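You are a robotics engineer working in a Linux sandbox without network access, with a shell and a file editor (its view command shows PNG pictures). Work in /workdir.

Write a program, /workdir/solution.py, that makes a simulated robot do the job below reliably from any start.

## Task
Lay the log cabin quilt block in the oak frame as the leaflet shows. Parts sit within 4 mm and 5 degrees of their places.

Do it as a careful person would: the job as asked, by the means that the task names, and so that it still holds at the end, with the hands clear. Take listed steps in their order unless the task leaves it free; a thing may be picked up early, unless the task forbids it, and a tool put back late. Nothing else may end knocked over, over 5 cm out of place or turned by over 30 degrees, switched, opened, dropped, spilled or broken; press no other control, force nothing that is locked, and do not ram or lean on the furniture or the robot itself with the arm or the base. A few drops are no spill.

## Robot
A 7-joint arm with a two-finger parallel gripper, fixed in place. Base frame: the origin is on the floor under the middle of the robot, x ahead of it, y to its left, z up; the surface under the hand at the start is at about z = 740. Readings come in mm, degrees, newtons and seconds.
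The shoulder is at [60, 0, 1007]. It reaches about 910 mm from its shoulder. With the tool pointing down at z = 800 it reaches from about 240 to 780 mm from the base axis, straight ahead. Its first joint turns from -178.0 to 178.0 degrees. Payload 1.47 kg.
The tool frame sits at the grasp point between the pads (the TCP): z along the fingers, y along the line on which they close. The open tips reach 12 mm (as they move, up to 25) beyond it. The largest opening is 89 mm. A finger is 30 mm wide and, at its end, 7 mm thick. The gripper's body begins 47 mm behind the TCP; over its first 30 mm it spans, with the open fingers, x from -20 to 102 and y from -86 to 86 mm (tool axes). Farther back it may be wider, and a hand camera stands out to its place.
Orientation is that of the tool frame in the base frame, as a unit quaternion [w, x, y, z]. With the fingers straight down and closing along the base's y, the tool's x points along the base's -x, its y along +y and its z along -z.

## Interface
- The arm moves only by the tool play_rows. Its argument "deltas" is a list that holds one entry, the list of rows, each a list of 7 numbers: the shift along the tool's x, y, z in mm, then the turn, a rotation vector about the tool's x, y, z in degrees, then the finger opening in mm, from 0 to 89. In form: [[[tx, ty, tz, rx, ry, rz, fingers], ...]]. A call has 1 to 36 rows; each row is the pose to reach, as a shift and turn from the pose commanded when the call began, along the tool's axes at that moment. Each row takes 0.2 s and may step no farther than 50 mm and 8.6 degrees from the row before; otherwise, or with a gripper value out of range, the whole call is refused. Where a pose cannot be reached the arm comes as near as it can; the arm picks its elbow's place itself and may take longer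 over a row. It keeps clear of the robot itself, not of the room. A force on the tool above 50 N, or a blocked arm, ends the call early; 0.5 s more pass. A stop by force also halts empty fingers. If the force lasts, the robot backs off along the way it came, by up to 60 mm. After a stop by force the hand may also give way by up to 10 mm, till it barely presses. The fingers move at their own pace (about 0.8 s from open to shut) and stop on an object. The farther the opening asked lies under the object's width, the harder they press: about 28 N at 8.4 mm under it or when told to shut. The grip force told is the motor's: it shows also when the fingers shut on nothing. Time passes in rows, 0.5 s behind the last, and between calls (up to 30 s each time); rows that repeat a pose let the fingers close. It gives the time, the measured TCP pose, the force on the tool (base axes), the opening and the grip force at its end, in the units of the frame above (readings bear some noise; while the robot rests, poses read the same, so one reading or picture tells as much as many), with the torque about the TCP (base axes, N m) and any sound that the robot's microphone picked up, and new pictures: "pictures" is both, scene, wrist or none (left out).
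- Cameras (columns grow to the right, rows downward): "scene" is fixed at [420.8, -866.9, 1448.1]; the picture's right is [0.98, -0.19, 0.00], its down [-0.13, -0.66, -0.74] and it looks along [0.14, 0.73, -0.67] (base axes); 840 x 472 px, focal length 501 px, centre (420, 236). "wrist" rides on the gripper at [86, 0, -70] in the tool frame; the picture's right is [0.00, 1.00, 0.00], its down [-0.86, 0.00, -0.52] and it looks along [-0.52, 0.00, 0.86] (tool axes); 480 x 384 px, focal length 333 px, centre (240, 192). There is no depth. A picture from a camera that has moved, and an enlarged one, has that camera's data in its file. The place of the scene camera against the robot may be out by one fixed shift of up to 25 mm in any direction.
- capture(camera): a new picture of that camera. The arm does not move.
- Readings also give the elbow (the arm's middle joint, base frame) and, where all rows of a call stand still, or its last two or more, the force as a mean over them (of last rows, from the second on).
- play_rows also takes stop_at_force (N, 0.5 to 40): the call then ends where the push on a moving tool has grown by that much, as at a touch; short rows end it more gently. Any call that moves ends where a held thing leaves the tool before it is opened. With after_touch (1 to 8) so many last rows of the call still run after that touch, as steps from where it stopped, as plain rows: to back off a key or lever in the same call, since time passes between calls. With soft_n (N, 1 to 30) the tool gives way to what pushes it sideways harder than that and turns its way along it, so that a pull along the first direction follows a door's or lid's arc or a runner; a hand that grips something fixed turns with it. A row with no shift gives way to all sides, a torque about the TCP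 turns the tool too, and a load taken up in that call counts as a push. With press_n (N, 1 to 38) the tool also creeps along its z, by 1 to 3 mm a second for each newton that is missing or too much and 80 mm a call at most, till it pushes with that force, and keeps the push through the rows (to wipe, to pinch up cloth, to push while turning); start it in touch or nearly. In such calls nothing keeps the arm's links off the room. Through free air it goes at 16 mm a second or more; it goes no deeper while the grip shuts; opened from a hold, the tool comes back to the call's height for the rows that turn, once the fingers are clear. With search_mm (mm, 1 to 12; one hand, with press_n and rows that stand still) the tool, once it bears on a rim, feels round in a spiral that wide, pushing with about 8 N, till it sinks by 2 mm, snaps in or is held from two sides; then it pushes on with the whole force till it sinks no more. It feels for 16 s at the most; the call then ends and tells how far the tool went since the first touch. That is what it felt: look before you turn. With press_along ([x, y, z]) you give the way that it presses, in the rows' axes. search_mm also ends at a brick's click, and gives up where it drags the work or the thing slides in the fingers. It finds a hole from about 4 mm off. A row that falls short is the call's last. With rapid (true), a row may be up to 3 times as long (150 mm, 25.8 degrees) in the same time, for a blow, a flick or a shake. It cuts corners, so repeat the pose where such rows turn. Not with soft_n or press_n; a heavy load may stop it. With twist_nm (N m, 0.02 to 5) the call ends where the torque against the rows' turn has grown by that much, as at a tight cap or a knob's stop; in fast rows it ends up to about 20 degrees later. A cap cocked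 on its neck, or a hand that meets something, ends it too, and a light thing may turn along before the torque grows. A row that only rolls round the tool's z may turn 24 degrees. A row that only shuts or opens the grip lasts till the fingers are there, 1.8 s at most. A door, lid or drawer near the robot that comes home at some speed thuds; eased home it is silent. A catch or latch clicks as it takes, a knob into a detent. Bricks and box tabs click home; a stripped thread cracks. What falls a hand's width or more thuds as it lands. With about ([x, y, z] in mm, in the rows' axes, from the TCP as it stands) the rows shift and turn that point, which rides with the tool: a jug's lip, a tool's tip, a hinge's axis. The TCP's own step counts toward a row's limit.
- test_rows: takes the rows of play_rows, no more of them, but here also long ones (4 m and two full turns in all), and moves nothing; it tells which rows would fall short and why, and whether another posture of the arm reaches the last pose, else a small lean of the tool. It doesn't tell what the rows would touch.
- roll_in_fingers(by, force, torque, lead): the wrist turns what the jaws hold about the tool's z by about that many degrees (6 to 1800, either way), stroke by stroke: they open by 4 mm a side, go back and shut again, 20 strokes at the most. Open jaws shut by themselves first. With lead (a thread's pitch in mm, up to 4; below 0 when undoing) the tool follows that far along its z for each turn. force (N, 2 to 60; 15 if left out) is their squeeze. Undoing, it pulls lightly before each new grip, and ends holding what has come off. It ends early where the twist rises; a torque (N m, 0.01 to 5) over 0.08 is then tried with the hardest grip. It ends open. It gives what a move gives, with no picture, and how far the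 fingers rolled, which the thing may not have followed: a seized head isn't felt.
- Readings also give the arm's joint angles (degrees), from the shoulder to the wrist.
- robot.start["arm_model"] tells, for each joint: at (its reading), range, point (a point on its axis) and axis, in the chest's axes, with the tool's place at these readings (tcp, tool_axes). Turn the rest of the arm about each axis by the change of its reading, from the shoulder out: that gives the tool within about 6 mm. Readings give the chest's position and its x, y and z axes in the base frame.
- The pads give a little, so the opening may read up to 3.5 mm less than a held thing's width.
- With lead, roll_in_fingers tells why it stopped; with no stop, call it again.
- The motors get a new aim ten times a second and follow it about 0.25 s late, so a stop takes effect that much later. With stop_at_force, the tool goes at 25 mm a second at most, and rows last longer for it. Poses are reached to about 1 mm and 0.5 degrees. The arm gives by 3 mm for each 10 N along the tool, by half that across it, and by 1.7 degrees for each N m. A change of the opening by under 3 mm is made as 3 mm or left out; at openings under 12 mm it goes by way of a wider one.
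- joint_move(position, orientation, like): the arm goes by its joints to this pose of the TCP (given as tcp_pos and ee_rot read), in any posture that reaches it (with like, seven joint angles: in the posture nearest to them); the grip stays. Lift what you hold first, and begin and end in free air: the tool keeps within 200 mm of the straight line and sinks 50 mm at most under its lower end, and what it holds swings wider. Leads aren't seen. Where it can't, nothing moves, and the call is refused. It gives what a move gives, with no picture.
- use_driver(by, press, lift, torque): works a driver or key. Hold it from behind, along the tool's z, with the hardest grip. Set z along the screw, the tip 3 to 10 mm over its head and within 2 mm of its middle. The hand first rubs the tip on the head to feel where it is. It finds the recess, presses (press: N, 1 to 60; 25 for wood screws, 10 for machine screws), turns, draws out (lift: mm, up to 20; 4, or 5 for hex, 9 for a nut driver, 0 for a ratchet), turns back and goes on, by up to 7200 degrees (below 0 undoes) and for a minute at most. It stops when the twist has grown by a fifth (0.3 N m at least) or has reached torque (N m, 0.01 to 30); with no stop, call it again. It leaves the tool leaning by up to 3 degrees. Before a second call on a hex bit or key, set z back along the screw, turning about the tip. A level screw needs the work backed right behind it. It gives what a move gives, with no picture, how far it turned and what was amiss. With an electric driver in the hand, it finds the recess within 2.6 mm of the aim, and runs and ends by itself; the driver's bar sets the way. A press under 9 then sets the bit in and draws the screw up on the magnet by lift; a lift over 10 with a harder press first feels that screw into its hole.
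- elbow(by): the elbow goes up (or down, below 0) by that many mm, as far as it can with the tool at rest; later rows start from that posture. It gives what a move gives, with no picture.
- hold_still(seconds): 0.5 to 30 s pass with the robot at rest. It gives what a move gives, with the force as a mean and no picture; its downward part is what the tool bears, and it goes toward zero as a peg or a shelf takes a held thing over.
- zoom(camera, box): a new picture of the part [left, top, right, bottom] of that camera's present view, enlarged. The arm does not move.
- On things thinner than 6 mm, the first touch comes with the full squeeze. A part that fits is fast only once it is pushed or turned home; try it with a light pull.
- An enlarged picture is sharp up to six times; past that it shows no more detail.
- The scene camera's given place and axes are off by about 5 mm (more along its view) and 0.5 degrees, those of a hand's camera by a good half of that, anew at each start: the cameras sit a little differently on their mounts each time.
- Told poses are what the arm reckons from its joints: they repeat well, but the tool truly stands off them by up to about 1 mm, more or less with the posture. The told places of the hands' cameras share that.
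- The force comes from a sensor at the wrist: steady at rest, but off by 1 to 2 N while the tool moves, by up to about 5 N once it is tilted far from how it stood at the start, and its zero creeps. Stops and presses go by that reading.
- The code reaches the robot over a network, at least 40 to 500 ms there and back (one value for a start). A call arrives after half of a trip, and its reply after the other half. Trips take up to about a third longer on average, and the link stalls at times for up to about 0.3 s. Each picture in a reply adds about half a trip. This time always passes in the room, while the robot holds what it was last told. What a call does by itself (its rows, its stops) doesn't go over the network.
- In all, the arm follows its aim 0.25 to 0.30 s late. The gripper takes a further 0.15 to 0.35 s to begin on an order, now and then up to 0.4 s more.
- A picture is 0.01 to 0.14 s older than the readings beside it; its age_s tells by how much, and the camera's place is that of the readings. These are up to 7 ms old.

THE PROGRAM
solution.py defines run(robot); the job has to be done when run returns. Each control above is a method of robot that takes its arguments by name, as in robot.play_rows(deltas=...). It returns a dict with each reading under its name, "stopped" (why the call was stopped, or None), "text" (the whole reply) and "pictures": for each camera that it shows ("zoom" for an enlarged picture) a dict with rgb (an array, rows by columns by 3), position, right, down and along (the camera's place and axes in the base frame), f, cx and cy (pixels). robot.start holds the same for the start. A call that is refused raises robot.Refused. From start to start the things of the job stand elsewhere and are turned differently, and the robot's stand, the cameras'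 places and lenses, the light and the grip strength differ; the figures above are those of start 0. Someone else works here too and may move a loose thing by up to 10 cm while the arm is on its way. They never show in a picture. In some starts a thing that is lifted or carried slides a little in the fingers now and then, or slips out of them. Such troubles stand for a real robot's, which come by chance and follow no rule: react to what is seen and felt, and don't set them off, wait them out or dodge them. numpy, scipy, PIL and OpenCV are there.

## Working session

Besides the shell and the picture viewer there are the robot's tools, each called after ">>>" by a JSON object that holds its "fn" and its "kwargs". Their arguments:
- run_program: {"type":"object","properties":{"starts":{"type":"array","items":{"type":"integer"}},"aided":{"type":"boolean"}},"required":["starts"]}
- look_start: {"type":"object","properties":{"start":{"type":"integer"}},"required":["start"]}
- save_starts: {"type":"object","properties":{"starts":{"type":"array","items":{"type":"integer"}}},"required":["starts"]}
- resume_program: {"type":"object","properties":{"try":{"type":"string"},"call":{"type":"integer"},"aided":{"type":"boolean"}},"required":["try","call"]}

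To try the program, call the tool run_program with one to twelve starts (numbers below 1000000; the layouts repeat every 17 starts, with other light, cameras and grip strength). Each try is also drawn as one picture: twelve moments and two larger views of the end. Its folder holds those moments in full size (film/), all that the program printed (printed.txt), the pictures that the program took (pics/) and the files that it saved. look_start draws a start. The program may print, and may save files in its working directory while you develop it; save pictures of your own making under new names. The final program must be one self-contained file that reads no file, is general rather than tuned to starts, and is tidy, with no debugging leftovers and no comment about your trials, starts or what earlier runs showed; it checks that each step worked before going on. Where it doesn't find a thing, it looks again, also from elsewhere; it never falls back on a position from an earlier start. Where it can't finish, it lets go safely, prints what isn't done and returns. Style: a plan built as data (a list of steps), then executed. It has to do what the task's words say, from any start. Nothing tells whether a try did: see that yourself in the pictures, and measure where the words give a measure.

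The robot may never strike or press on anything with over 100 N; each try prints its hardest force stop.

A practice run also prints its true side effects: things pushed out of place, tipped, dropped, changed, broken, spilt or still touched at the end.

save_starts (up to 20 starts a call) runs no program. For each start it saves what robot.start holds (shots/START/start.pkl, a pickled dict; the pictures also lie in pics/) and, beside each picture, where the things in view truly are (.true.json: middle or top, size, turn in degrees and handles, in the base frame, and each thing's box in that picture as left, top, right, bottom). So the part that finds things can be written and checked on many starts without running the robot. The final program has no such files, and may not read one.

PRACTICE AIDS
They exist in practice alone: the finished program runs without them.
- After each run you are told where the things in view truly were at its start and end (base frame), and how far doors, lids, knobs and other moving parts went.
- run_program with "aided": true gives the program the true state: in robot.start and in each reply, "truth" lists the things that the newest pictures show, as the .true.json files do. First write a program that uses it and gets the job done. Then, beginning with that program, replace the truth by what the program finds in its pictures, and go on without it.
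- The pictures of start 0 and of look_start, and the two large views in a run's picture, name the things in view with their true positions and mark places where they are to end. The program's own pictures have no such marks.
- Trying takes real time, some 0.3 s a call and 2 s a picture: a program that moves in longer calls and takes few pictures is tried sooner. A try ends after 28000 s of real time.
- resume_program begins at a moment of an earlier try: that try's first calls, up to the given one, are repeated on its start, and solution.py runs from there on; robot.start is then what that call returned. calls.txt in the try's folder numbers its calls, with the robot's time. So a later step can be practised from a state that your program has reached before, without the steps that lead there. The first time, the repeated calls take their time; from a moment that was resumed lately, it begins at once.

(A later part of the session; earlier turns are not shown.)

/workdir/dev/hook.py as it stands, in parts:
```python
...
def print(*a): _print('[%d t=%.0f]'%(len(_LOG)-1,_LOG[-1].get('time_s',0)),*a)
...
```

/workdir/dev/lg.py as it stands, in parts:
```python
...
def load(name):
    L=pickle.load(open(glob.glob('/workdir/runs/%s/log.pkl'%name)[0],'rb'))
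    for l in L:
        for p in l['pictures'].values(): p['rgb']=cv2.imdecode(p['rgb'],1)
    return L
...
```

```bash
cd /workdir && cat > dev/steps.py <<'EOF'
# condensed sequence of actions with the true pose of a part
import sys
exec(open('/workdir/dev/lg.py').read().split("if __name__")[0])
L=load(sys.argv[1]); a,b=int(sys.argv[2]),int(sys.argv[3]); name=sys.argv[4]; last=None; T=None; out=[]
KEY=('study','drag','pick','set_aside','insert','push_home','press_home','confirm','firm_up','survey','unwind','locate','back_off')
for i,l in enumerate(L[:b]):
    for t in l.get('truth') or []:
        if t['name'].startswith(name) and l['pictures']: T=t
    k=next((k for k in KEY if k in l['stack']),None)
    if i>=a and k!=last: out.append('%d %s'%(i,k)+(' (%d %d %d y%d t%d)'%(*T['centre'],T['yaw'],T['tilt']) if k in('study','pick','drag','push_home') else ''))
    last=k
print('; '.join(out))
EOF
grep -c . runs/014_start2/calls.txt; python3 dev/steps.py 014_start2 278 490 "short pink"; echo; python3 dev/steps.py 014_start2 120 226 "short blue"; echo; python3 dev/steps.py 014_start4 212 345 "long pink"; echo;  python3 dev/steps.py 014_start4 18 95 "long orange"; echo; python3 dev/steps.py 014_start3 29 90 "long orange"; echo; python3 dev/steps.py 014_start5 612 668 "red"; echo; python3 dev/steps.py 014_start4 677 735 "short yellow"
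```

```text
846
278 insert; 279 back_off; 280 locate; 281 study (606 -146 771 y7 t89); 285 pick (606 -146 771 y7 t89); 290 set_aside; 296 locate; 297 study (513 -274 750 y-32 t90); 301 pick (513 -274 750 y-32 t90); 306 set_aside; 312 locate; 313 study (514 -273 750 y-32 t90); 317 pick (514 -273 750 y-32 t90); 322 set_aside; 328 locate; 329 study (514 -274 750 y-32 t90); 333 pick (514 -274 750 y-32 t90); 338 set_aside; 344 locate; 345 study (514 -273 750 y-32 t90); 349 pick (514 -273 750 y-32 t90); 354 set_aside; 360 locate; 361 study (515 -273 750 y-32 t90); 365 pick (515 -273 750 y-32 t90); 370 set_aside; 376 locate; 377 study (515 -273 750 y-32 t90); 381 pick (515 -273 750 y-32 t90); 386 set_aside; 392 locate; 393 study (515 -274 750 y-32 t90); 397 pick (515 -274 750 y-32 t90); 402 set_aside; 408 unwind; 411 locate; 412 study (515 -274 750 y-32 t90); 416 pick (515 -274 750 y-32 t90); 421 set_aside; 427 locate; 428 study (514 -273 750 y-32 t90); 432 pick (514 -273 750 y-32 t90); 437 set_aside; 443 locate; 444 study (515 -273 750 y-32 t90); 448 pick (515 -273 750 y-32 t90); 453 set_aside; 459 locate; 460 pick (505 -288 748 y-32 t0); 465 insert; 472 push_home (505 -288 748 y-32 t0); 477 confirm; 479 locate; 480 pick (621 -162 760 y0 t0); 485 set_aside

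120 insert; 121 back_off; 122 locate; 123 study (607 -4 770 y-7 t90); 127 pick (607 -4 770 y-7 t90); 132 set_aside; 138 locate; 139 study (607 67 750 y8 t90); 143 pick (607 67 750 y8 t90); 148 set_aside; 154 locate; 155 study (606 67 750 y8 t90); 159 pick (606 67 750 y8 t90); 164 set_aside; 170 locate; 171 study (606 68 750 y8 t90); 175 pick (606 68 750 y8 t90); 180 set_aside; 186 locate; 187 pick (604 84 748 y8 t180); 192 insert; 199 push_home (604 84 748 y8 t180); 204 confirm; 206 unwind; 209 locate; 210 pick (630 -19 760 y0 t180); 215 set_aside; 220 locate; 221 pick (630 -19 760 y0 t180)

212 insert; 213 back_off; 214 locate; 215 study (674 -121 771 y-77 t88); 219 pick (674 -121 771 y-77 t88); 224 set_aside; 230 locate; 231 study (626 71 750 y8 t90); 235 pick (626 71 750 y8 t90); 240 set_aside; 246 locate; 247 study (627 71 750 y8 t90); 251 pick (627 71 750 y8 t90); 256 set_aside; 262 locate; 263 study (628 71 750 y8 t90); 267 pick (628 71 750 y8 t90); 272 set_aside; 278 locate; 279 study (626 71 750 y8 t90); 283 pick (626 71 750 y8 t90); 288 set_aside; 294 locate; 295 study (627 70 750 y8 t90); 299 pick (627 70 750 y8 t90); 304 set_aside; 310 locate; 311 study (628 70 750 y8 t90); 315 pick (628 70 750 y8 t90); 320 set_aside; 326 locate; 327 pick (625 87 748 y8 t0); 332 insert; 339 push_home (625 87 748 y8 t0); 344 confirm

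18 insert; 19 back_off; 20 locate; 21 study (693 -23 769 y-113 t88); 25 pick (693 -23 769 y-113 t88); 31 set_aside; 37 locate; 38 study (646 72 750 y-172 t90); 42 pick (646 72 750 y-172 t90); 47 set_aside; 53 locate; 54 study (627 70 750 y-172 t90); 58 pick (627 70 750 y-172 t90); 63 set_aside; 69 locate; 70 pick (624 87 748 y-172 t180); 75 insert; 82 push_home (624 87 748 y-172 t180); 87 confirm; 89 locate; 90 pick (624 87 748 y-172 t180)

29 insert; 30 back_off; 31 locate; 32 study (652 -44 766 y-68 t4); 36 pick (652 -44 766 y-68 t4); 41 set_aside; 46 locate; 47 pick (501 94 748 y12 t0); 52 back_off; 53 locate; 54 study (430 77 748 y13 t0); 58 pick (430 77 748 y13 t0); 63 back_off; 64 locate; 65 study (430 79 748 y13 t0); 69 pick (430 79 748 y13 t0); 74 insert; 81 push_home (430 79 748 y13 t0); 86 confirm; 88 locate; 89 pick (711 -101 760 y-90 t0)

613 back_off; 614 locate; 615 study (620 -91 766 y0 t19); 619 pick (620 -91 766 y0 t19); 624 set_aside; 629 unwind; 632 locate; 633 push_home (461 -85 748 y-12 t0); 641 back_off; 642 locate; 643 study (461 -85 748 y-12 t0); 647 pick (461 -85 748 y-12 t0); 652 insert; 661 press_home; 665 confirm; 667 None

678 back_off; 679 locate; 680 study (617 -101 768 y-2 t27); 684 pick (617 -101 768 y-2 t27); 689 set_aside; 694 locate; 695 push_home (475 -119 748 y-16 t0); 708 back_off; 709 locate; 710 study (475 -119 748 y-16 t0); 714 pick (475 -119 748 y-16 t0); 719 insert; 726 push_home (475 -119 748 y-16 t0); 731 confirm; 733 locate; 734 pick (620 -121 760 y0 t0)
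```

```bash
cd /workdir; ls; cat dev/build.sh; cat src/a_head.py src/b_vision.py
```

```text
dev
pics
runs
shots
solution.py
src
start0
#!/bin/bash
cd /workdir; cat src/a_head.py src/b_vision.py src/c_arm.py src/d_job.py > dev/clean.py
if [ "$1" = clean ]; then cp dev/clean.py solution.py; else cat dev/clean.py dev/hook.py $1 > solution.py; fi
python3 -m pyflakes dev/clean.py 2>/dev/null; python3 -c "exec(open('solution.py').read())" && wc -l dev/clean.py
"""Lays the log cabin quilt block in the oak frame, from the outside in.

Lengths are in mm, angles in degrees, forces in newtons.  Places in the frame
are given in the frame's axes: x towards its brass ring, y to the left of that.
"""
import contextlib
import itertools
import math
from collections import namedtuple

import cv2
import numpy as np
from scipy.ndimage import map_coordinates
from scipy.optimize import differential_evolution, least_squares
from scipy.spatial.transform import Rotation

# ---------------------------------------------------------------- the block

# side: the direction, in the frame, of the wall that the part lies against.
Part = namedtuple("Part", "name colour length width x y side")
TOP, RIGHT, BOTTOM, LEFT = 0, -90, 180, 90
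PARTS = [
    Part("long orange strip", "orange", 180, 20, 80, 0, TOP),
    Part("short orange strip", "orange", 160, 20, -10, -80, RIGHT),
    Part("long blue strip", "blue", 160, 20, -80, 10, BOTTOM),
    Part("short blue strip", "blue", 140, 20, 0, 80, LEFT),
    Part("long pink strip", "pink", 140, 20, 60, 0, TOP),
    Part("short pink strip", "pink", 120, 20, -10, -60, RIGHT),
    Part("long green strip", "green", 120, 20, -60, 10, BOTTOM),
    Part("short green strip", "green", 100, 20, 0, 60, LEFT),
    Part("long white strip", "white", 100, 20, 40, 0, TOP),
    Part("short white strip", "white", 80, 20, -10, -40, RIGHT),
    Part("long teal strip", "teal", 80, 20, -40, 10, BOTTOM),
    Part("short teal strip", "teal", 60, 20, 0, 40, LEFT),
    Part("long yellow strip", "yellow", 60, 20, 20, 0, TOP),
    Part("short yellow strip", "yellow", 40, 20, -10, -20, RIGHT),
    Part("red square", "red", 40, 40, -10, 10, RIGHT),
]
LAST = PARTS[-1]
THICK = 16.0            # height of every part
ROUND = 1.0             # radius of a part's edges
UNDERSIZE = 0.15        # each face lies this far inside the nominal size
FRAME_OUTER = 110.0     # half widths of the frame's rim
FRAME_INNER = 90.5
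FLOOR = 12.0            # heights of the frame's floor and rim over the table
RIM = 20.0
RING_AT = 128.0         # from the frame's middle to the middle of its ring
LEAFLET_LEAN = 27.0     # it leans back by at least this
NOMINAL_TABLE = 740.0

# Log colour ratios (red/green, blue/green) relative to those of the table top.
COLOURS = {
    "table": (0.0, 0.0), "oak": (0.14, -0.06), "red": (1.05, 0.28),
    "yellow": (0.02, -0.56), "teal": (-0.97, 0.39), "white": (-0.15, 0.25),
    "green": (-0.63, -0.27), "pink": (0.26, 0.42), "blue": (-0.47, 0.87),
    "orange": (0.53, -0.25),
}

# ---------------------------------------------------------------- geometry

UP = np.array([0.0, 0.0, 1.0])
FLIP = np.diag([1.0, -1.0, -1.0])
CORNERS = np.array(list(itertools.product((-1, 1), repeat=3)), float)


def unit(yaw):
    return np.array([math.cos(math.radians(yaw)), math.sin(math.radians(yaw)), 0.0])


def heading(vector):
    return math.degrees(math.atan2(vector[1], vector[0]))


def wrap(angle, period=360.0):
    return (angle + period / 2) % period - period / 2


def turn(rotvec):
    return Rotation.from_rotvec(rotvec, degrees=True).as_matrix()


def at_height(point, z):
    return np.array([point[0], point[1], z])


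def tool_axes(yaw, tilt=0.0, roll=0.0):
    """Fingers down, the camera towards yaw; tilt swings the fingers that way."""
    return turn([0, 0, yaw]) @ FLIP @ turn([0, tilt, 0]) @ turn([roll, 0, 0])


def tool_angles(axes):
    yaw, pitch, roll = Rotation.from_matrix(axes @ FLIP).as_euler("ZYX", degrees=True)
    return np.array([yaw, -pitch, roll])


def tip_reach(opening):
    """How far the finger tips stand out beyond the TCP."""
    return float(np.interp(opening, [0, 20, 30, 40, 60, 89], [24.4, 25, 24.9, 24.3, 21.1, 12.3]))


class Box:
    """A cuboid; the columns of axes are its length, width and up directions."""

    def __init__(self, size, centre, axes):
        self.size = np.array(size, float)
        self.centre = np.array(centre, float)
        self.axes = np.array(axes, float)

    @classmethod
    def flat(cls, size, centre, yaw):
        return cls(size, centre, turn([0, 0, yaw]))

    @property
    def yaw(self):
        return heading(self.axes[:, 0])

    @property
    def lean(self):
        return math.degrees(math.acos(min(1.0, abs(self.axes[2, 2]))))

    def point(self, local):
        return self.centre + np.asarray(local, float) @ self.axes.T

    def local(self, points):
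        return (points - self.centre) @ self.axes

    def corners(self):
        return self.point(CORNERS * self.size / 2)

    def moved(self, change):
        """Shifted by change[:3] and turned by change[3:], in its own axes."""
        return Box(self.size, self.point(change[:3]), self.axes @ turn(change[3:]))

    def seen_from(self, origin, axes):
        return Box(self.size, (self.centre - origin) @ axes, axes.T @ self.axes)

    def carried_to(self, origin, axes):
        return Box(self.size, origin + axes @ self.centre, axes @ self.axes)

    def distance(self, points):
        """Distance of points from the surface, negative inside."""
        excess = np.abs(self.local(points)) - self.size / 2
        return np.linalg.norm(np.maximum(excess, 0), axis=-1) + np.minimum(excess.max(-1), 0)

    def grown(self, margin):
        return Box(self.size + 2 * margin, self.centre, self.axes)

    def shifted(self, shift):
        return Box(self.size, self.centre + shift, self.axes)

    def hides(self, points, eye):
        """Which of the points lie in or behind the box, as seen from the eye."""
        start, rays = self.local(eye), (points - eye) @ self.axes + 1e-9
        crossings = np.array([(sign * self.size / 2 - start) / rays for sign in (-1, 1)])
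        return crossings.min(0).max(-1) < np.minimum(crossings.max(0).min(-1), 1)


def upright(box):
    """The same box, with the axis that points up most as its third and the longer of the others as its first."""
    third = int(np.abs(box.axes[2]).argmax())
    first, second = sorted((k for k in range(3) if k != third), key=lambda k: -box.size[k])
    along, up = box.axes[:, first], box.axes[:, third] * np.sign(box.axes[2, third])
    return Box(box.size[[first, second, third]], box.centre, np.column_stack([along, np.cross(up, along), up]))


def squared(held):
    """A box in the tool's axes as the jaws make it lie: midway between them and along them."""
    length = max((s * held.axes[:, k] for k in (0, 1) for s in (-1, 1)), key=lambda axis: axis[0])
    pitch = math.degrees(math.atan2(length[2], length[0]))
    return Box(held.size, held.centre * [1, 0, 1], FLIP @ turn([0, pitch, 0]))


def askew(box, other):
    """The angle between two like boxes, seen from above."""
    return abs(wrap(box.yaw - other.yaw, 90 if box.size[0] == box.size[1] else 180))


def is_free(box, others):
    """Whether the box is clear of the others, but for resting on them or brushing them."""
    points = box.point(grid(np.linspace(-1, 1, 15), (-1, 0, 1), (-0.7, 1)) * (box.size / 2 - 1.5))
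    return all(other.distance(points).min() > -0.5 for other in others)


def part_size(part):
    return np.array([part.length, part.width, THICK], float)


def play(part):
    """How much longer than the part its place is; the undersize of the strips round it adds up."""
    return 1.2 + (PARTS[0].length - part.length) / 110


def grid(*ranges):
    return np.array(list(itertools.product(*ranges)), float)


# ---------------------------------------------------------------- seeing

class View:
    """A wrist picture with its camera, the fingers masked out."""

    def __init__(self, reply, mount):
        picture = reply["pictures"]["wrist"]
        self.told_position = np.array(picture["position"], float)
        self.told_axes = np.array([picture[k] for k in ("right", "down", "along")], float).T
        self.focal = picture["f"]
        self.middle = np.array([picture["cx"], picture["cy"]]) - 0.5
        self.remount(mount)
        rgb = np.asarray(picture["rgb"], np.float32)
        self.image = cv2.GaussianBlur(rgb, (0, 0), 0.8)
        soft = cv2.GaussianBlur(rgb, (0, 0), 1.2)
        level = np.log(soft + 12) - 0.25 * np.log(1 - soft / 288) + 0.17 * soft / 255
        self.chroma = level[..., [0, 2]] - level[..., [1]]
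        self.grey = soft.mean(2)
        self.clear = self.without_fingers(reply)
        self.labels = None

    def remount(self, mount):
        """Applies the camera's mounting error: a shift and a turn in its own axes."""
        self.position = self.told_position + self.told_axes @ mount[:3]
        self.axes = self.told_axes @ turn(mount[3:])

    def project(self, points):
        local = (points - self.position) @ self.axes
        return self.middle + self.focal * local[..., :2] / np.maximum(local[..., 2:], 1.0)

    def rays(self, pixels):
        flat = (np.asarray(pixels, float) - self.middle) / self.focal
        return np.concatenate([flat, np.ones_like(flat[..., :1])], -1) @ self.axes.T

    def on_plane(self, pixels, z):
        rays = self.rays(pixels)
        return self.position + rays * (z - self.position[2]) / np.minimum(rays[..., 2:], -0.05)

    def outline(self, points):
        mask = np.zeros(self.grey.shape, np.uint8)
        hull = cv2.convexHull(np.round(self.project(points)).astype(np.int32))
        return cv2.fillConvexPoly(mask, hull, 1).view(bool)

    def without_fingers(self, reply):
        tcp, axes = tool_pose(reply)
        half, tip = reply["grip_width"] / 2, tip_reach(reply["grip_width"])
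        clear = np.ones(self.grey.shape, bool)
        for side in (-1, 1):
            finger = grid((-17, 17), side * (half + np.array([-2, 15])), (tip - 45, tip + 2))
            knuckle = grid((-19, 19), side * (half + np.array([-2, 30])), (-65, tip - 38))
            for points in (finger, knuckle):
                clear &= ~self.outline(tcp + points @ axes.T)
        clear[:3], clear[-3:], clear[:, :3], clear[:, -3:] = False, False, False, False
        return clear

    def shows(self, points, others=()):
        """Which of the points are in the picture, and hidden neither by a finger nor by the other boxes."""
        pixels = np.round(self.project(points)).astype(int)
        height, width = self.clear.shape
        shown = self.clear[pixels[:, 1].clip(0, height - 1), pixels[:, 0].clip(0, width - 1)]
        for box in others:
            shown &= ~box.hides(points, self.position)
        return shown

    def classify(self, table_chroma):
        centres = np.array(list(COLOURS.values()), np.float32) + table_chroma
        self.labels = ((self.chroma[:, :, None] - centres) ** 2).sum(-1).argmin(-1)

    def mask(self, colour):
        mask = self.labels == list(COLOURS).index(colour)
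        if colour == "white":
            around = cv2.GaussianBlur(cv2.resize(self.grey, (60, 48), interpolation=cv2.INTER_AREA), (0, 0), 5)
            mask &= self.grey > np.maximum(45, 0.8 * cv2.resize(around, self.grey.shape[::-1]))
        return mask

    def profiles(self, pixels, normals, reach):
        """Colour gradient across an edge, at offsets along its normals."""
        offsets = np.arange(-reach, reach + 0.01, 0.25)
        places = pixels[:, None] + offsets[:, None] * normals[:, None]
        tangents = normals[:, None, ::-1] * [1, -1]
        step = sum(sample(self.image, places + along * tangents + 0.75 * normals[:, None])
                   - sample(self.image, places + along * tangents - 0.75 * normals[:, None])
                   for along in (-1.5, 0, 1.5))
        return offsets, places, np.linalg.norm(step, axis=-1) / 4.5


def tool_pose(reply):
    w, x, y, z = reply["ee_rot"]
    return np.array(reply["tcp_pos"], float), Rotation.from_quat([x, y, z, w]).as_matrix()


def sample(image, pixels):
    if image.ndim == 3:
        return np.stack([sample(image[..., c], pixels) for c in range(image.shape[2])], -1)
    return map_coordinates(image, [pixels[..., 1], pixels[..., 0]], order=1, output=np.float32)


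def strongest(offsets, gradient, weight):
    """Per profile: the offset of the best weighted peak of the gradient, and its weighted height."""
    peaks = np.zeros_like(gradient)
    inner = gradient[:, 1:-1]
    peaks[:, 1:-1] = inner * ((inner >= gradient[:, :-2]) & (inner > gradient[:, 2:]))
    peaks *= weight
    return offsets[peaks.argmax(1)], peaks.max(1)


def edge_normals(view, points, outward):
    """Picture normals of a straight edge that point the way of the 3-D direction outward."""
    pixels = view.project(points)
    tangent = pixels[-1] - pixels[0]
    normal = np.array([tangent[1], -tangent[0]]) / max(np.linalg.norm(tangent), 1e-6)
    if (view.project(points[0] + outward) - pixels[0]) @ normal < 0:
        normal = -normal
    return pixels, np.tile(normal, (len(points), 1))


Edge = namedtuple("Edge", "view faces local normals targets strength")


def box_edges(view, box, member, reach, others):
    """Finds the visible edges of the box in the view, within reach pixels of where it has them."""
    half = box.size / 2 - UNDERSIZE
    eye = box.local(view.position)
    scale = view.focal / np.linalg.norm(eye)
    top = int(np.abs(box.axes[2]).argmax())
    top_face = (top, np.sign(box.axes[2, top]))
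    edges = []
    for along, signs in itertools.product(range(3), itertools.product((-1, 1), repeat=2)):
        faces = list(zip([k for k in range(3) if k != along], signs))
        # The width in the picture of each of the two faces at this edge; below 0 it is hidden.
        widths = [(s * eye[k] - half[k]) / np.linalg.norm(eye) * box.size[3 - along - k] * scale
                  for k, s in faces]
        if max(widths) < 4 or (along == top and max(widths) < 12):
            continue
        crease = min(widths) > 4
        count = int(np.clip(box.size[along] / 4, 7, 24))
        local = np.zeros((count, 3))
        local[:, along] = np.linspace(3 - half[along], half[along] - 3, count)
        outward = np.zeros(3)
        for k, s in faces:
            local[:, k] = s * (half[k] - ROUND)
            outward[k] = s * math.sqrt(0.5)
        across = np.cross(np.eye(3)[along], local[0] - eye)
        across /= np.linalg.norm(across)
        k, s = faces[int(np.argmin(widths))]
        across *= np.sign(across[k] * s)
        local += ROUND * (outward if crease else across)
        pixels, normals = edge_normals(view, box.point(local), box.axes @ across)
        keep = view.shows(box.point(local), others)
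        if keep.sum() < 3:
            continue
        local, pixels, normals = local[keep], pixels[keep], normals[keep]
        offsets, places, gradient = view.profiles(pixels, normals, reach)
        inside = sample(member, places - 3 * normals[:, None])
        outside = sample(member, places + 3 * normals[:, None])
        weight = np.maximum(inside, outside) if crease else inside * (1 - 0.7 * outside)
        # Just inside the right edge lies the colour of the wider face; past a gap or a crease it doesn't.
        face = sample(view.image, view.project(box.point(local - np.eye(3)[k] * s * 8)))[:, None]
        unlike = np.linalg.norm(sample(view.image, places - 2 * normals[:, None]) - face, axis=-1)
        weight *= 0.15 + 0.85 * np.exp(-(unlike / (0.3 * np.linalg.norm(face, axis=-1) + 10)) ** 2)
        spread = min(reach, min(widths) / 2) if crease else reach
        shift, strength = strongest(offsets, gradient, weight * np.exp(-(offsets / spread) ** 2))
        strength *= 1.0 if top_face in faces else 0.5
        edges.append(Edge(view, faces, local, normals, (pixels * normals).sum(1) + shift, strength))
    return edges


def edge_errors(box, edge):
    return (edge.view.project(box.point(edge.local)) * edge.normals).sum(1) - edge.targets


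def fit_box(views, box, colour, freedom, reaches=(6, 4, 3), others=()):
    """Fits the box to its edges in the views.

    freedom: how far it is expected to be off, along and about its own axes.
    others: boxes that may hide some of it.
    Gives the box and a score from 0 to 1 for how well the views bear it out.
    """
    members = [cv2.GaussianBlur(v.mask(colour).astype(np.float32), (0, 0), 1.0) for v in views]
    start, freedom, change = box, np.array(freedom, float), np.zeros(6)
    others = [other.grown(-0.5) for other in others if other.distance(box.centre) < box.size[0] / 2 + 25]
    for reach in reaches:
        edges = [e for v, m in zip(views, members) for e in box_edges(v, box, m, reach, others)]
        if not edges:
            return box, 0.0
        trust = np.concatenate([np.clip(e.strength / 6, 0, 1) for e in edges])

        def errors(x):
            candidate = start.moved(x * freedom)
            return np.concatenate([edge_errors(candidate, e) for e in edges])

        for _ in range(4):
            now = errors(change)
            jacobian = np.stack([(errors(change + 0.01 * d) - now) / 0.01 for d in np.eye(6)], 1)
            weighted = jacobian.T * trust / (1 + (4 * now / reach) ** 2)
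            change = change - np.linalg.solve(weighted @ jacobian + np.eye(6), weighted @ now + change)
        box = start.moved(change * freedom)
    scores = [agreement(v, box, m, [e for e in edges if e.view is v]) for v, m in zip(views, members)]
    return box, float(np.mean(scores))


def best_fit(views, guesses, colour, freedom, others=()):
    return max((fit_box(views, guess, colour, freedom, others=others) for guess in guesses), key=lambda fit: fit[1])


def agreement(view, box, member, edges):
    """From 0 to 1: the top face has the part's colour, and edges lie where the box has them."""
    top = int(np.abs(box.axes[2]).argmax())
    spots = grid(*[[np.sign(box.axes[2, k])] if k == top else np.linspace(-1, 1, 9) for k in range(3)])
    scale = view.focal / np.linalg.norm(box.centre - view.position)
    spots = box.point(spots * (box.size / 2 - (1 + 3 / scale) * (np.arange(3) != top)))
    pixels = view.project(spots[view.shows(spots)])
    if len(pixels) < 12 or not edges:
        return 0.0
    found = {}
    for edge in edges:
        share = np.mean((np.abs(edge_errors(box, edge)) < 1.2 + 0.4 * scale) & (edge.strength > 1))
        for face in edge.faces:
            if face[0] != top:
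                found[face] = max(share, found.get(face, 0))
    shares = list(found.values()) or [0]
    return float(sample(member, pixels).mean() * (min(shares) + np.mean(shares)) / 2)


def carve(views, colour, spot, radius, others, twins):
    """The points near the spot, outside the other boxes, that have the colour in all the views.

    twins: those of the other boxes that have the same colour.
    """
    steps = np.arange(-radius, radius, 3.0)
    points = spot + grid(steps, steps, np.arange(-THICK + 1, 50, 3.0))
    seen = np.zeros(len(points))
    for view in views:
        shown = view.shows(points)
        coloured = sample(view.mask(colour).astype(np.float32), view.project(points)) > 0.5
        for box in twins:
            shown &= ~box.grown(1.5).hides(view.position + 2 * (points - view.position), view.position)
        keep = coloured | ~view.shows(points)
        points, seen = points[keep], (seen + (shown & coloured))[keep]
    points = points[seen >= 2]
    for box in others:
        points = points[box.distance(points) > 1]
    return points


def tumbled_part(views, part, spot, others, twins):
    """The part, lying in any way near the spot, fitted to views from several sides, and its score."""
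    points = carve(views, part.colour, spot, part.length / 2 + 45, others, twins)
    if len(points) < 60:
        return None, 0.0
    centre = points.mean(0)
    along = np.linalg.svd((points - centre) * [1, 1, 0.6], full_matrices=False)[2][0]
    rough = Box(part_size(part), centre, turn([0, 0, heading(along)]) @ turn([0, -math.degrees(math.asin(along[2])), 0]))
    guesses = [rough.moved([0, 0, 0, roll, 0, 0]) for roll in range(0, 180, 30)]
    box, score = best_fit(views, guesses, part.colour, (8, 5, 6, 20, 8, 6), others)
    return upright(box), score


Blob = namedtuple("Blob", "view outline whole")


def find_blobs(view, colour, least_area, hidden=()):
    """Patches of a colour of at least that many mm2, outside the hidden boxes."""
    mask = view.mask(colour) & view.clear
    for box in hidden:
        mask &= ~view.outline(box.corners())
    mask = cv2.morphologyEx(mask.astype(np.uint8), cv2.MORPH_OPEN, np.ones((3, 3), np.uint8))
    rim = cv2.dilate((~view.clear).astype(np.uint8), np.ones((5, 5), np.uint8))
    blobs = []
    for contour in cv2.findContours(mask, cv2.RETR_EXTERNAL, cv2.CHAIN_APPROX_NONE)[0]:
        outline = contour[:, 0]
        ground = view.on_plane(outline, NOMINAL_TABLE + THICK)[:, :2].astype(np.float32)
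        if cv2.contourArea(ground) >= least_area:
            blobs.append(Blob(view, outline, not rim[outline[:, 1], outline[:, 0]].any()))
    return blobs


def footprint(blob, top):
    """The flat box round a blob whose top face is at that height."""
    ground = blob.view.on_plane(blob.outline, top)[:, :2].astype(np.float32)
    centre, (length, width), yaw = cv2.minAreaRect(ground)
    if width > length:
        length, width, yaw = width, length, yaw + 90
    return Box.flat([length, width, THICK], [*centre, top - THICK / 2], wrap(yaw, 180))


def flat_part(blob, part, support):
    """The part fitted to the blob as lying flat at the height support, and its score."""
    rough, size = footprint(blob, support + THICK), part_size(part)
    spare = (rough.size - size)[:2]
    if not blob.whole or spare.min() < -8 or spare.max() > 16:
        return rough, 0.0
    # Side faces show on the camera's side only, so the far borders are the top face's.
    eye = rough.local(blob.view.position)[:2]
    shift = -np.sign(eye) * (np.abs(eye) > size[:2] / 2) * np.maximum(spare, 0) / 2
    guess = Box(size, rough.point([*shift, 0]), rough.axes)
    box, score = fit_box([blob.view], guess, part.colour, (5, 5, 0, 0, 0, 8), (5, 3, 2))
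    return box, score


def table_outline(views, table):
    """The outline of as much of the table top as the views show."""
    points = []
    for view in views:
        wood = cv2.erode(view.mask("table").astype(np.uint8), np.ones((15, 15), np.uint8))
        rows, columns = np.nonzero(wood[::4, ::4] & view.clear[::4, ::4])
        points.append(view.on_plane(4 * np.stack([columns, rows], 1), table)[:, :2])
    return cv2.convexHull(np.concatenate(points).astype(np.float32))


def find_leaflet(views, frame_middle, table):
    """A block that stands for the leaflet and what lies behind it, or None if it isn't seen."""
    blobs = [b for view in views for b in find_blobs(view, "white", 5000)]
    grounds = [b.view.on_plane(b.outline, table)[:, :2].astype(np.float32) for b in blobs]
    grounds = [g for g in grounds if np.linalg.norm(g - frame_middle[:2], axis=1).min() < 450]
    if not grounds:
        return None
    hull = cv2.convexHull(max(grounds, key=cv2.contourArea))
    hull = np.pad(cv2.approxPolyDP(hull, 4, True)[:, 0], ((0, 0), (0, 1)))
    sides = list(zip(hull, np.roll(hull, 1, 0)))
    # Its foot is the border that looks widest from the frame.
    a, b = max(sides, key=lambda s: abs(wrap(heading(s[0] - frame_middle) - heading(s[1] - frame_middle)))
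               / np.linalg.norm(((s[0] + s[1]) / 2 - frame_middle)[:2]))
    foot = at_height((a + b) / 2, table)
    yaw = heading(b - a) + 90
    if unit(yaw) @ (foot - frame_middle) < 0:
        yaw += 180
    axes = turn([0, 0, yaw]) @ turn([0, LEAFLET_LEAN, 0])
    return Box([300, np.linalg.norm(b - a) + 10, 330], foot + axes @ [148, 0, 160], axes)


def find_frame(view):
    """The middle and the turn of the square that stands out most as dark oak."""
    cell = 3.0
    ground = grid(*[np.arange(-130, 131) * cell] * 2, [0.0]).reshape(261, 261, 3)
    ground += view.on_plane(view.middle, NOMINAL_TABLE + RIM)
    darkness = np.clip(np.log(np.median(view.grey) / (view.grey + 1)), -0.2, 0.5)
    likeness = sample((view.mask("oak") + darkness) * view.clear, view.project(ground))
    spots = grid(*[np.arange(-66, 67) * cell] * 2).reshape(133, 133, 2)
    best = (-np.inf, None, None)
    for yaw in range(-44, 46, 2):
        out = np.abs(spots @ turn([0, 0, yaw])[:2, :2]).max(-1)
        inside, around = out < FRAME_OUTER, (out > FRAME_OUTER) & (out < FRAME_OUTER + 25)
        score = cv2.filter2D(likeness, -1, (inside / inside.sum() - around / around.sum()).astype(np.float32))
        if score.max() > best[0]:
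            best = (score.max(), ground[np.unravel_index(score.argmax(), score.shape)], yaw)
    return best


def fit_frame(views, middle, yaw, mount, fit_mount, reaches):
    """Fits the rim's top edges, and the camera's mounting error along with them if asked.

    Gives the middle of the rim's top, its turn, the mounting error and the share of edge points found.
    """
    start = np.array([*middle, yaw, FRAME_OUTER, FRAME_INNER, *mount])
    freedom = np.array([20, 20, 0, 5, 0.3, 0.3] + [4, 4, 4, 0.5, 0.5, 0.5] if fit_mount
                       else [20, 20, 0, 5, 0.3, 0.3] + [0] * 6, float)

    def lines(x):
        for view in views:
            view.remount(x[6:])
        along = np.linspace(-62, 62, 21)[:, None]
        return [(x[:3] + half * unit(x[3] + side) + along * unit(x[3] + side + 90), unit(x[3] + side))
                for half in x[4:6] for side in (TOP, RIGHT, BOTTOM, LEFT)]

    change = np.zeros(12)
    for reach in reaches:
        found = []
        for view, (k, (points, outward)) in itertools.product(views, enumerate(lines(start + change * freedom))):
            pixels, normals = edge_normals(view, points, outward)
            offsets, _, gradient = view.profiles(pixels, normals, reach)
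            shift, strength = strongest(offsets, gradient, np.exp(-(offsets / reach) ** 2))
            keep = view.shows(points) & (strength > 0)
            found.append((view, k, keep, normals[0], pixels @ normals[0] + shift))

        def errors(x):
            model = lines(start + x * freedom)
            return np.concatenate([(view.project(model[k][0]) @ normal - target)[keep]
                                   for view, k, keep, normal, target in found] + [0.3 * x])

        result = least_squares(errors, change, loss="cauchy", f_scale=max(0.4, reach / 8))
        change = result.x
    x = start + change * freedom
    lines(x)
    return x[:3], x[3], x[6:], float(np.mean(np.abs(result.fun[:-12]) < 1.0))


def ring_side(view, middle, yaw):
    """Which way the frame's top lies: the side with a small round rim standing out from it."""
    spokes = np.array([unit(a) for a in range(0, 360, 15)])
    radii = np.arange(6.0, 19.0)[:, None, None]
    scores = {}
    for side in (TOP, RIGHT, BOTTOM, LEFT):
        centres = [middle + (RING_AT + d) * unit(yaw + side) - h * UP for d in (-3, 0, 3) for h in (6, 14)]
        levels = [np.log(sample(view.image, view.project(c + radii * spokes)) + 12) for c in centres]
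        scores[side] = max(np.percentile(np.abs(np.diff(v, axis=0)).sum((0, 2)), 20) for v in levels)
    ranked = sorted(scores, key=scores.get)
    return wrap(yaw + ranked[-1]), scores[ranked[-1]] / scores[ranked[-2]]
```

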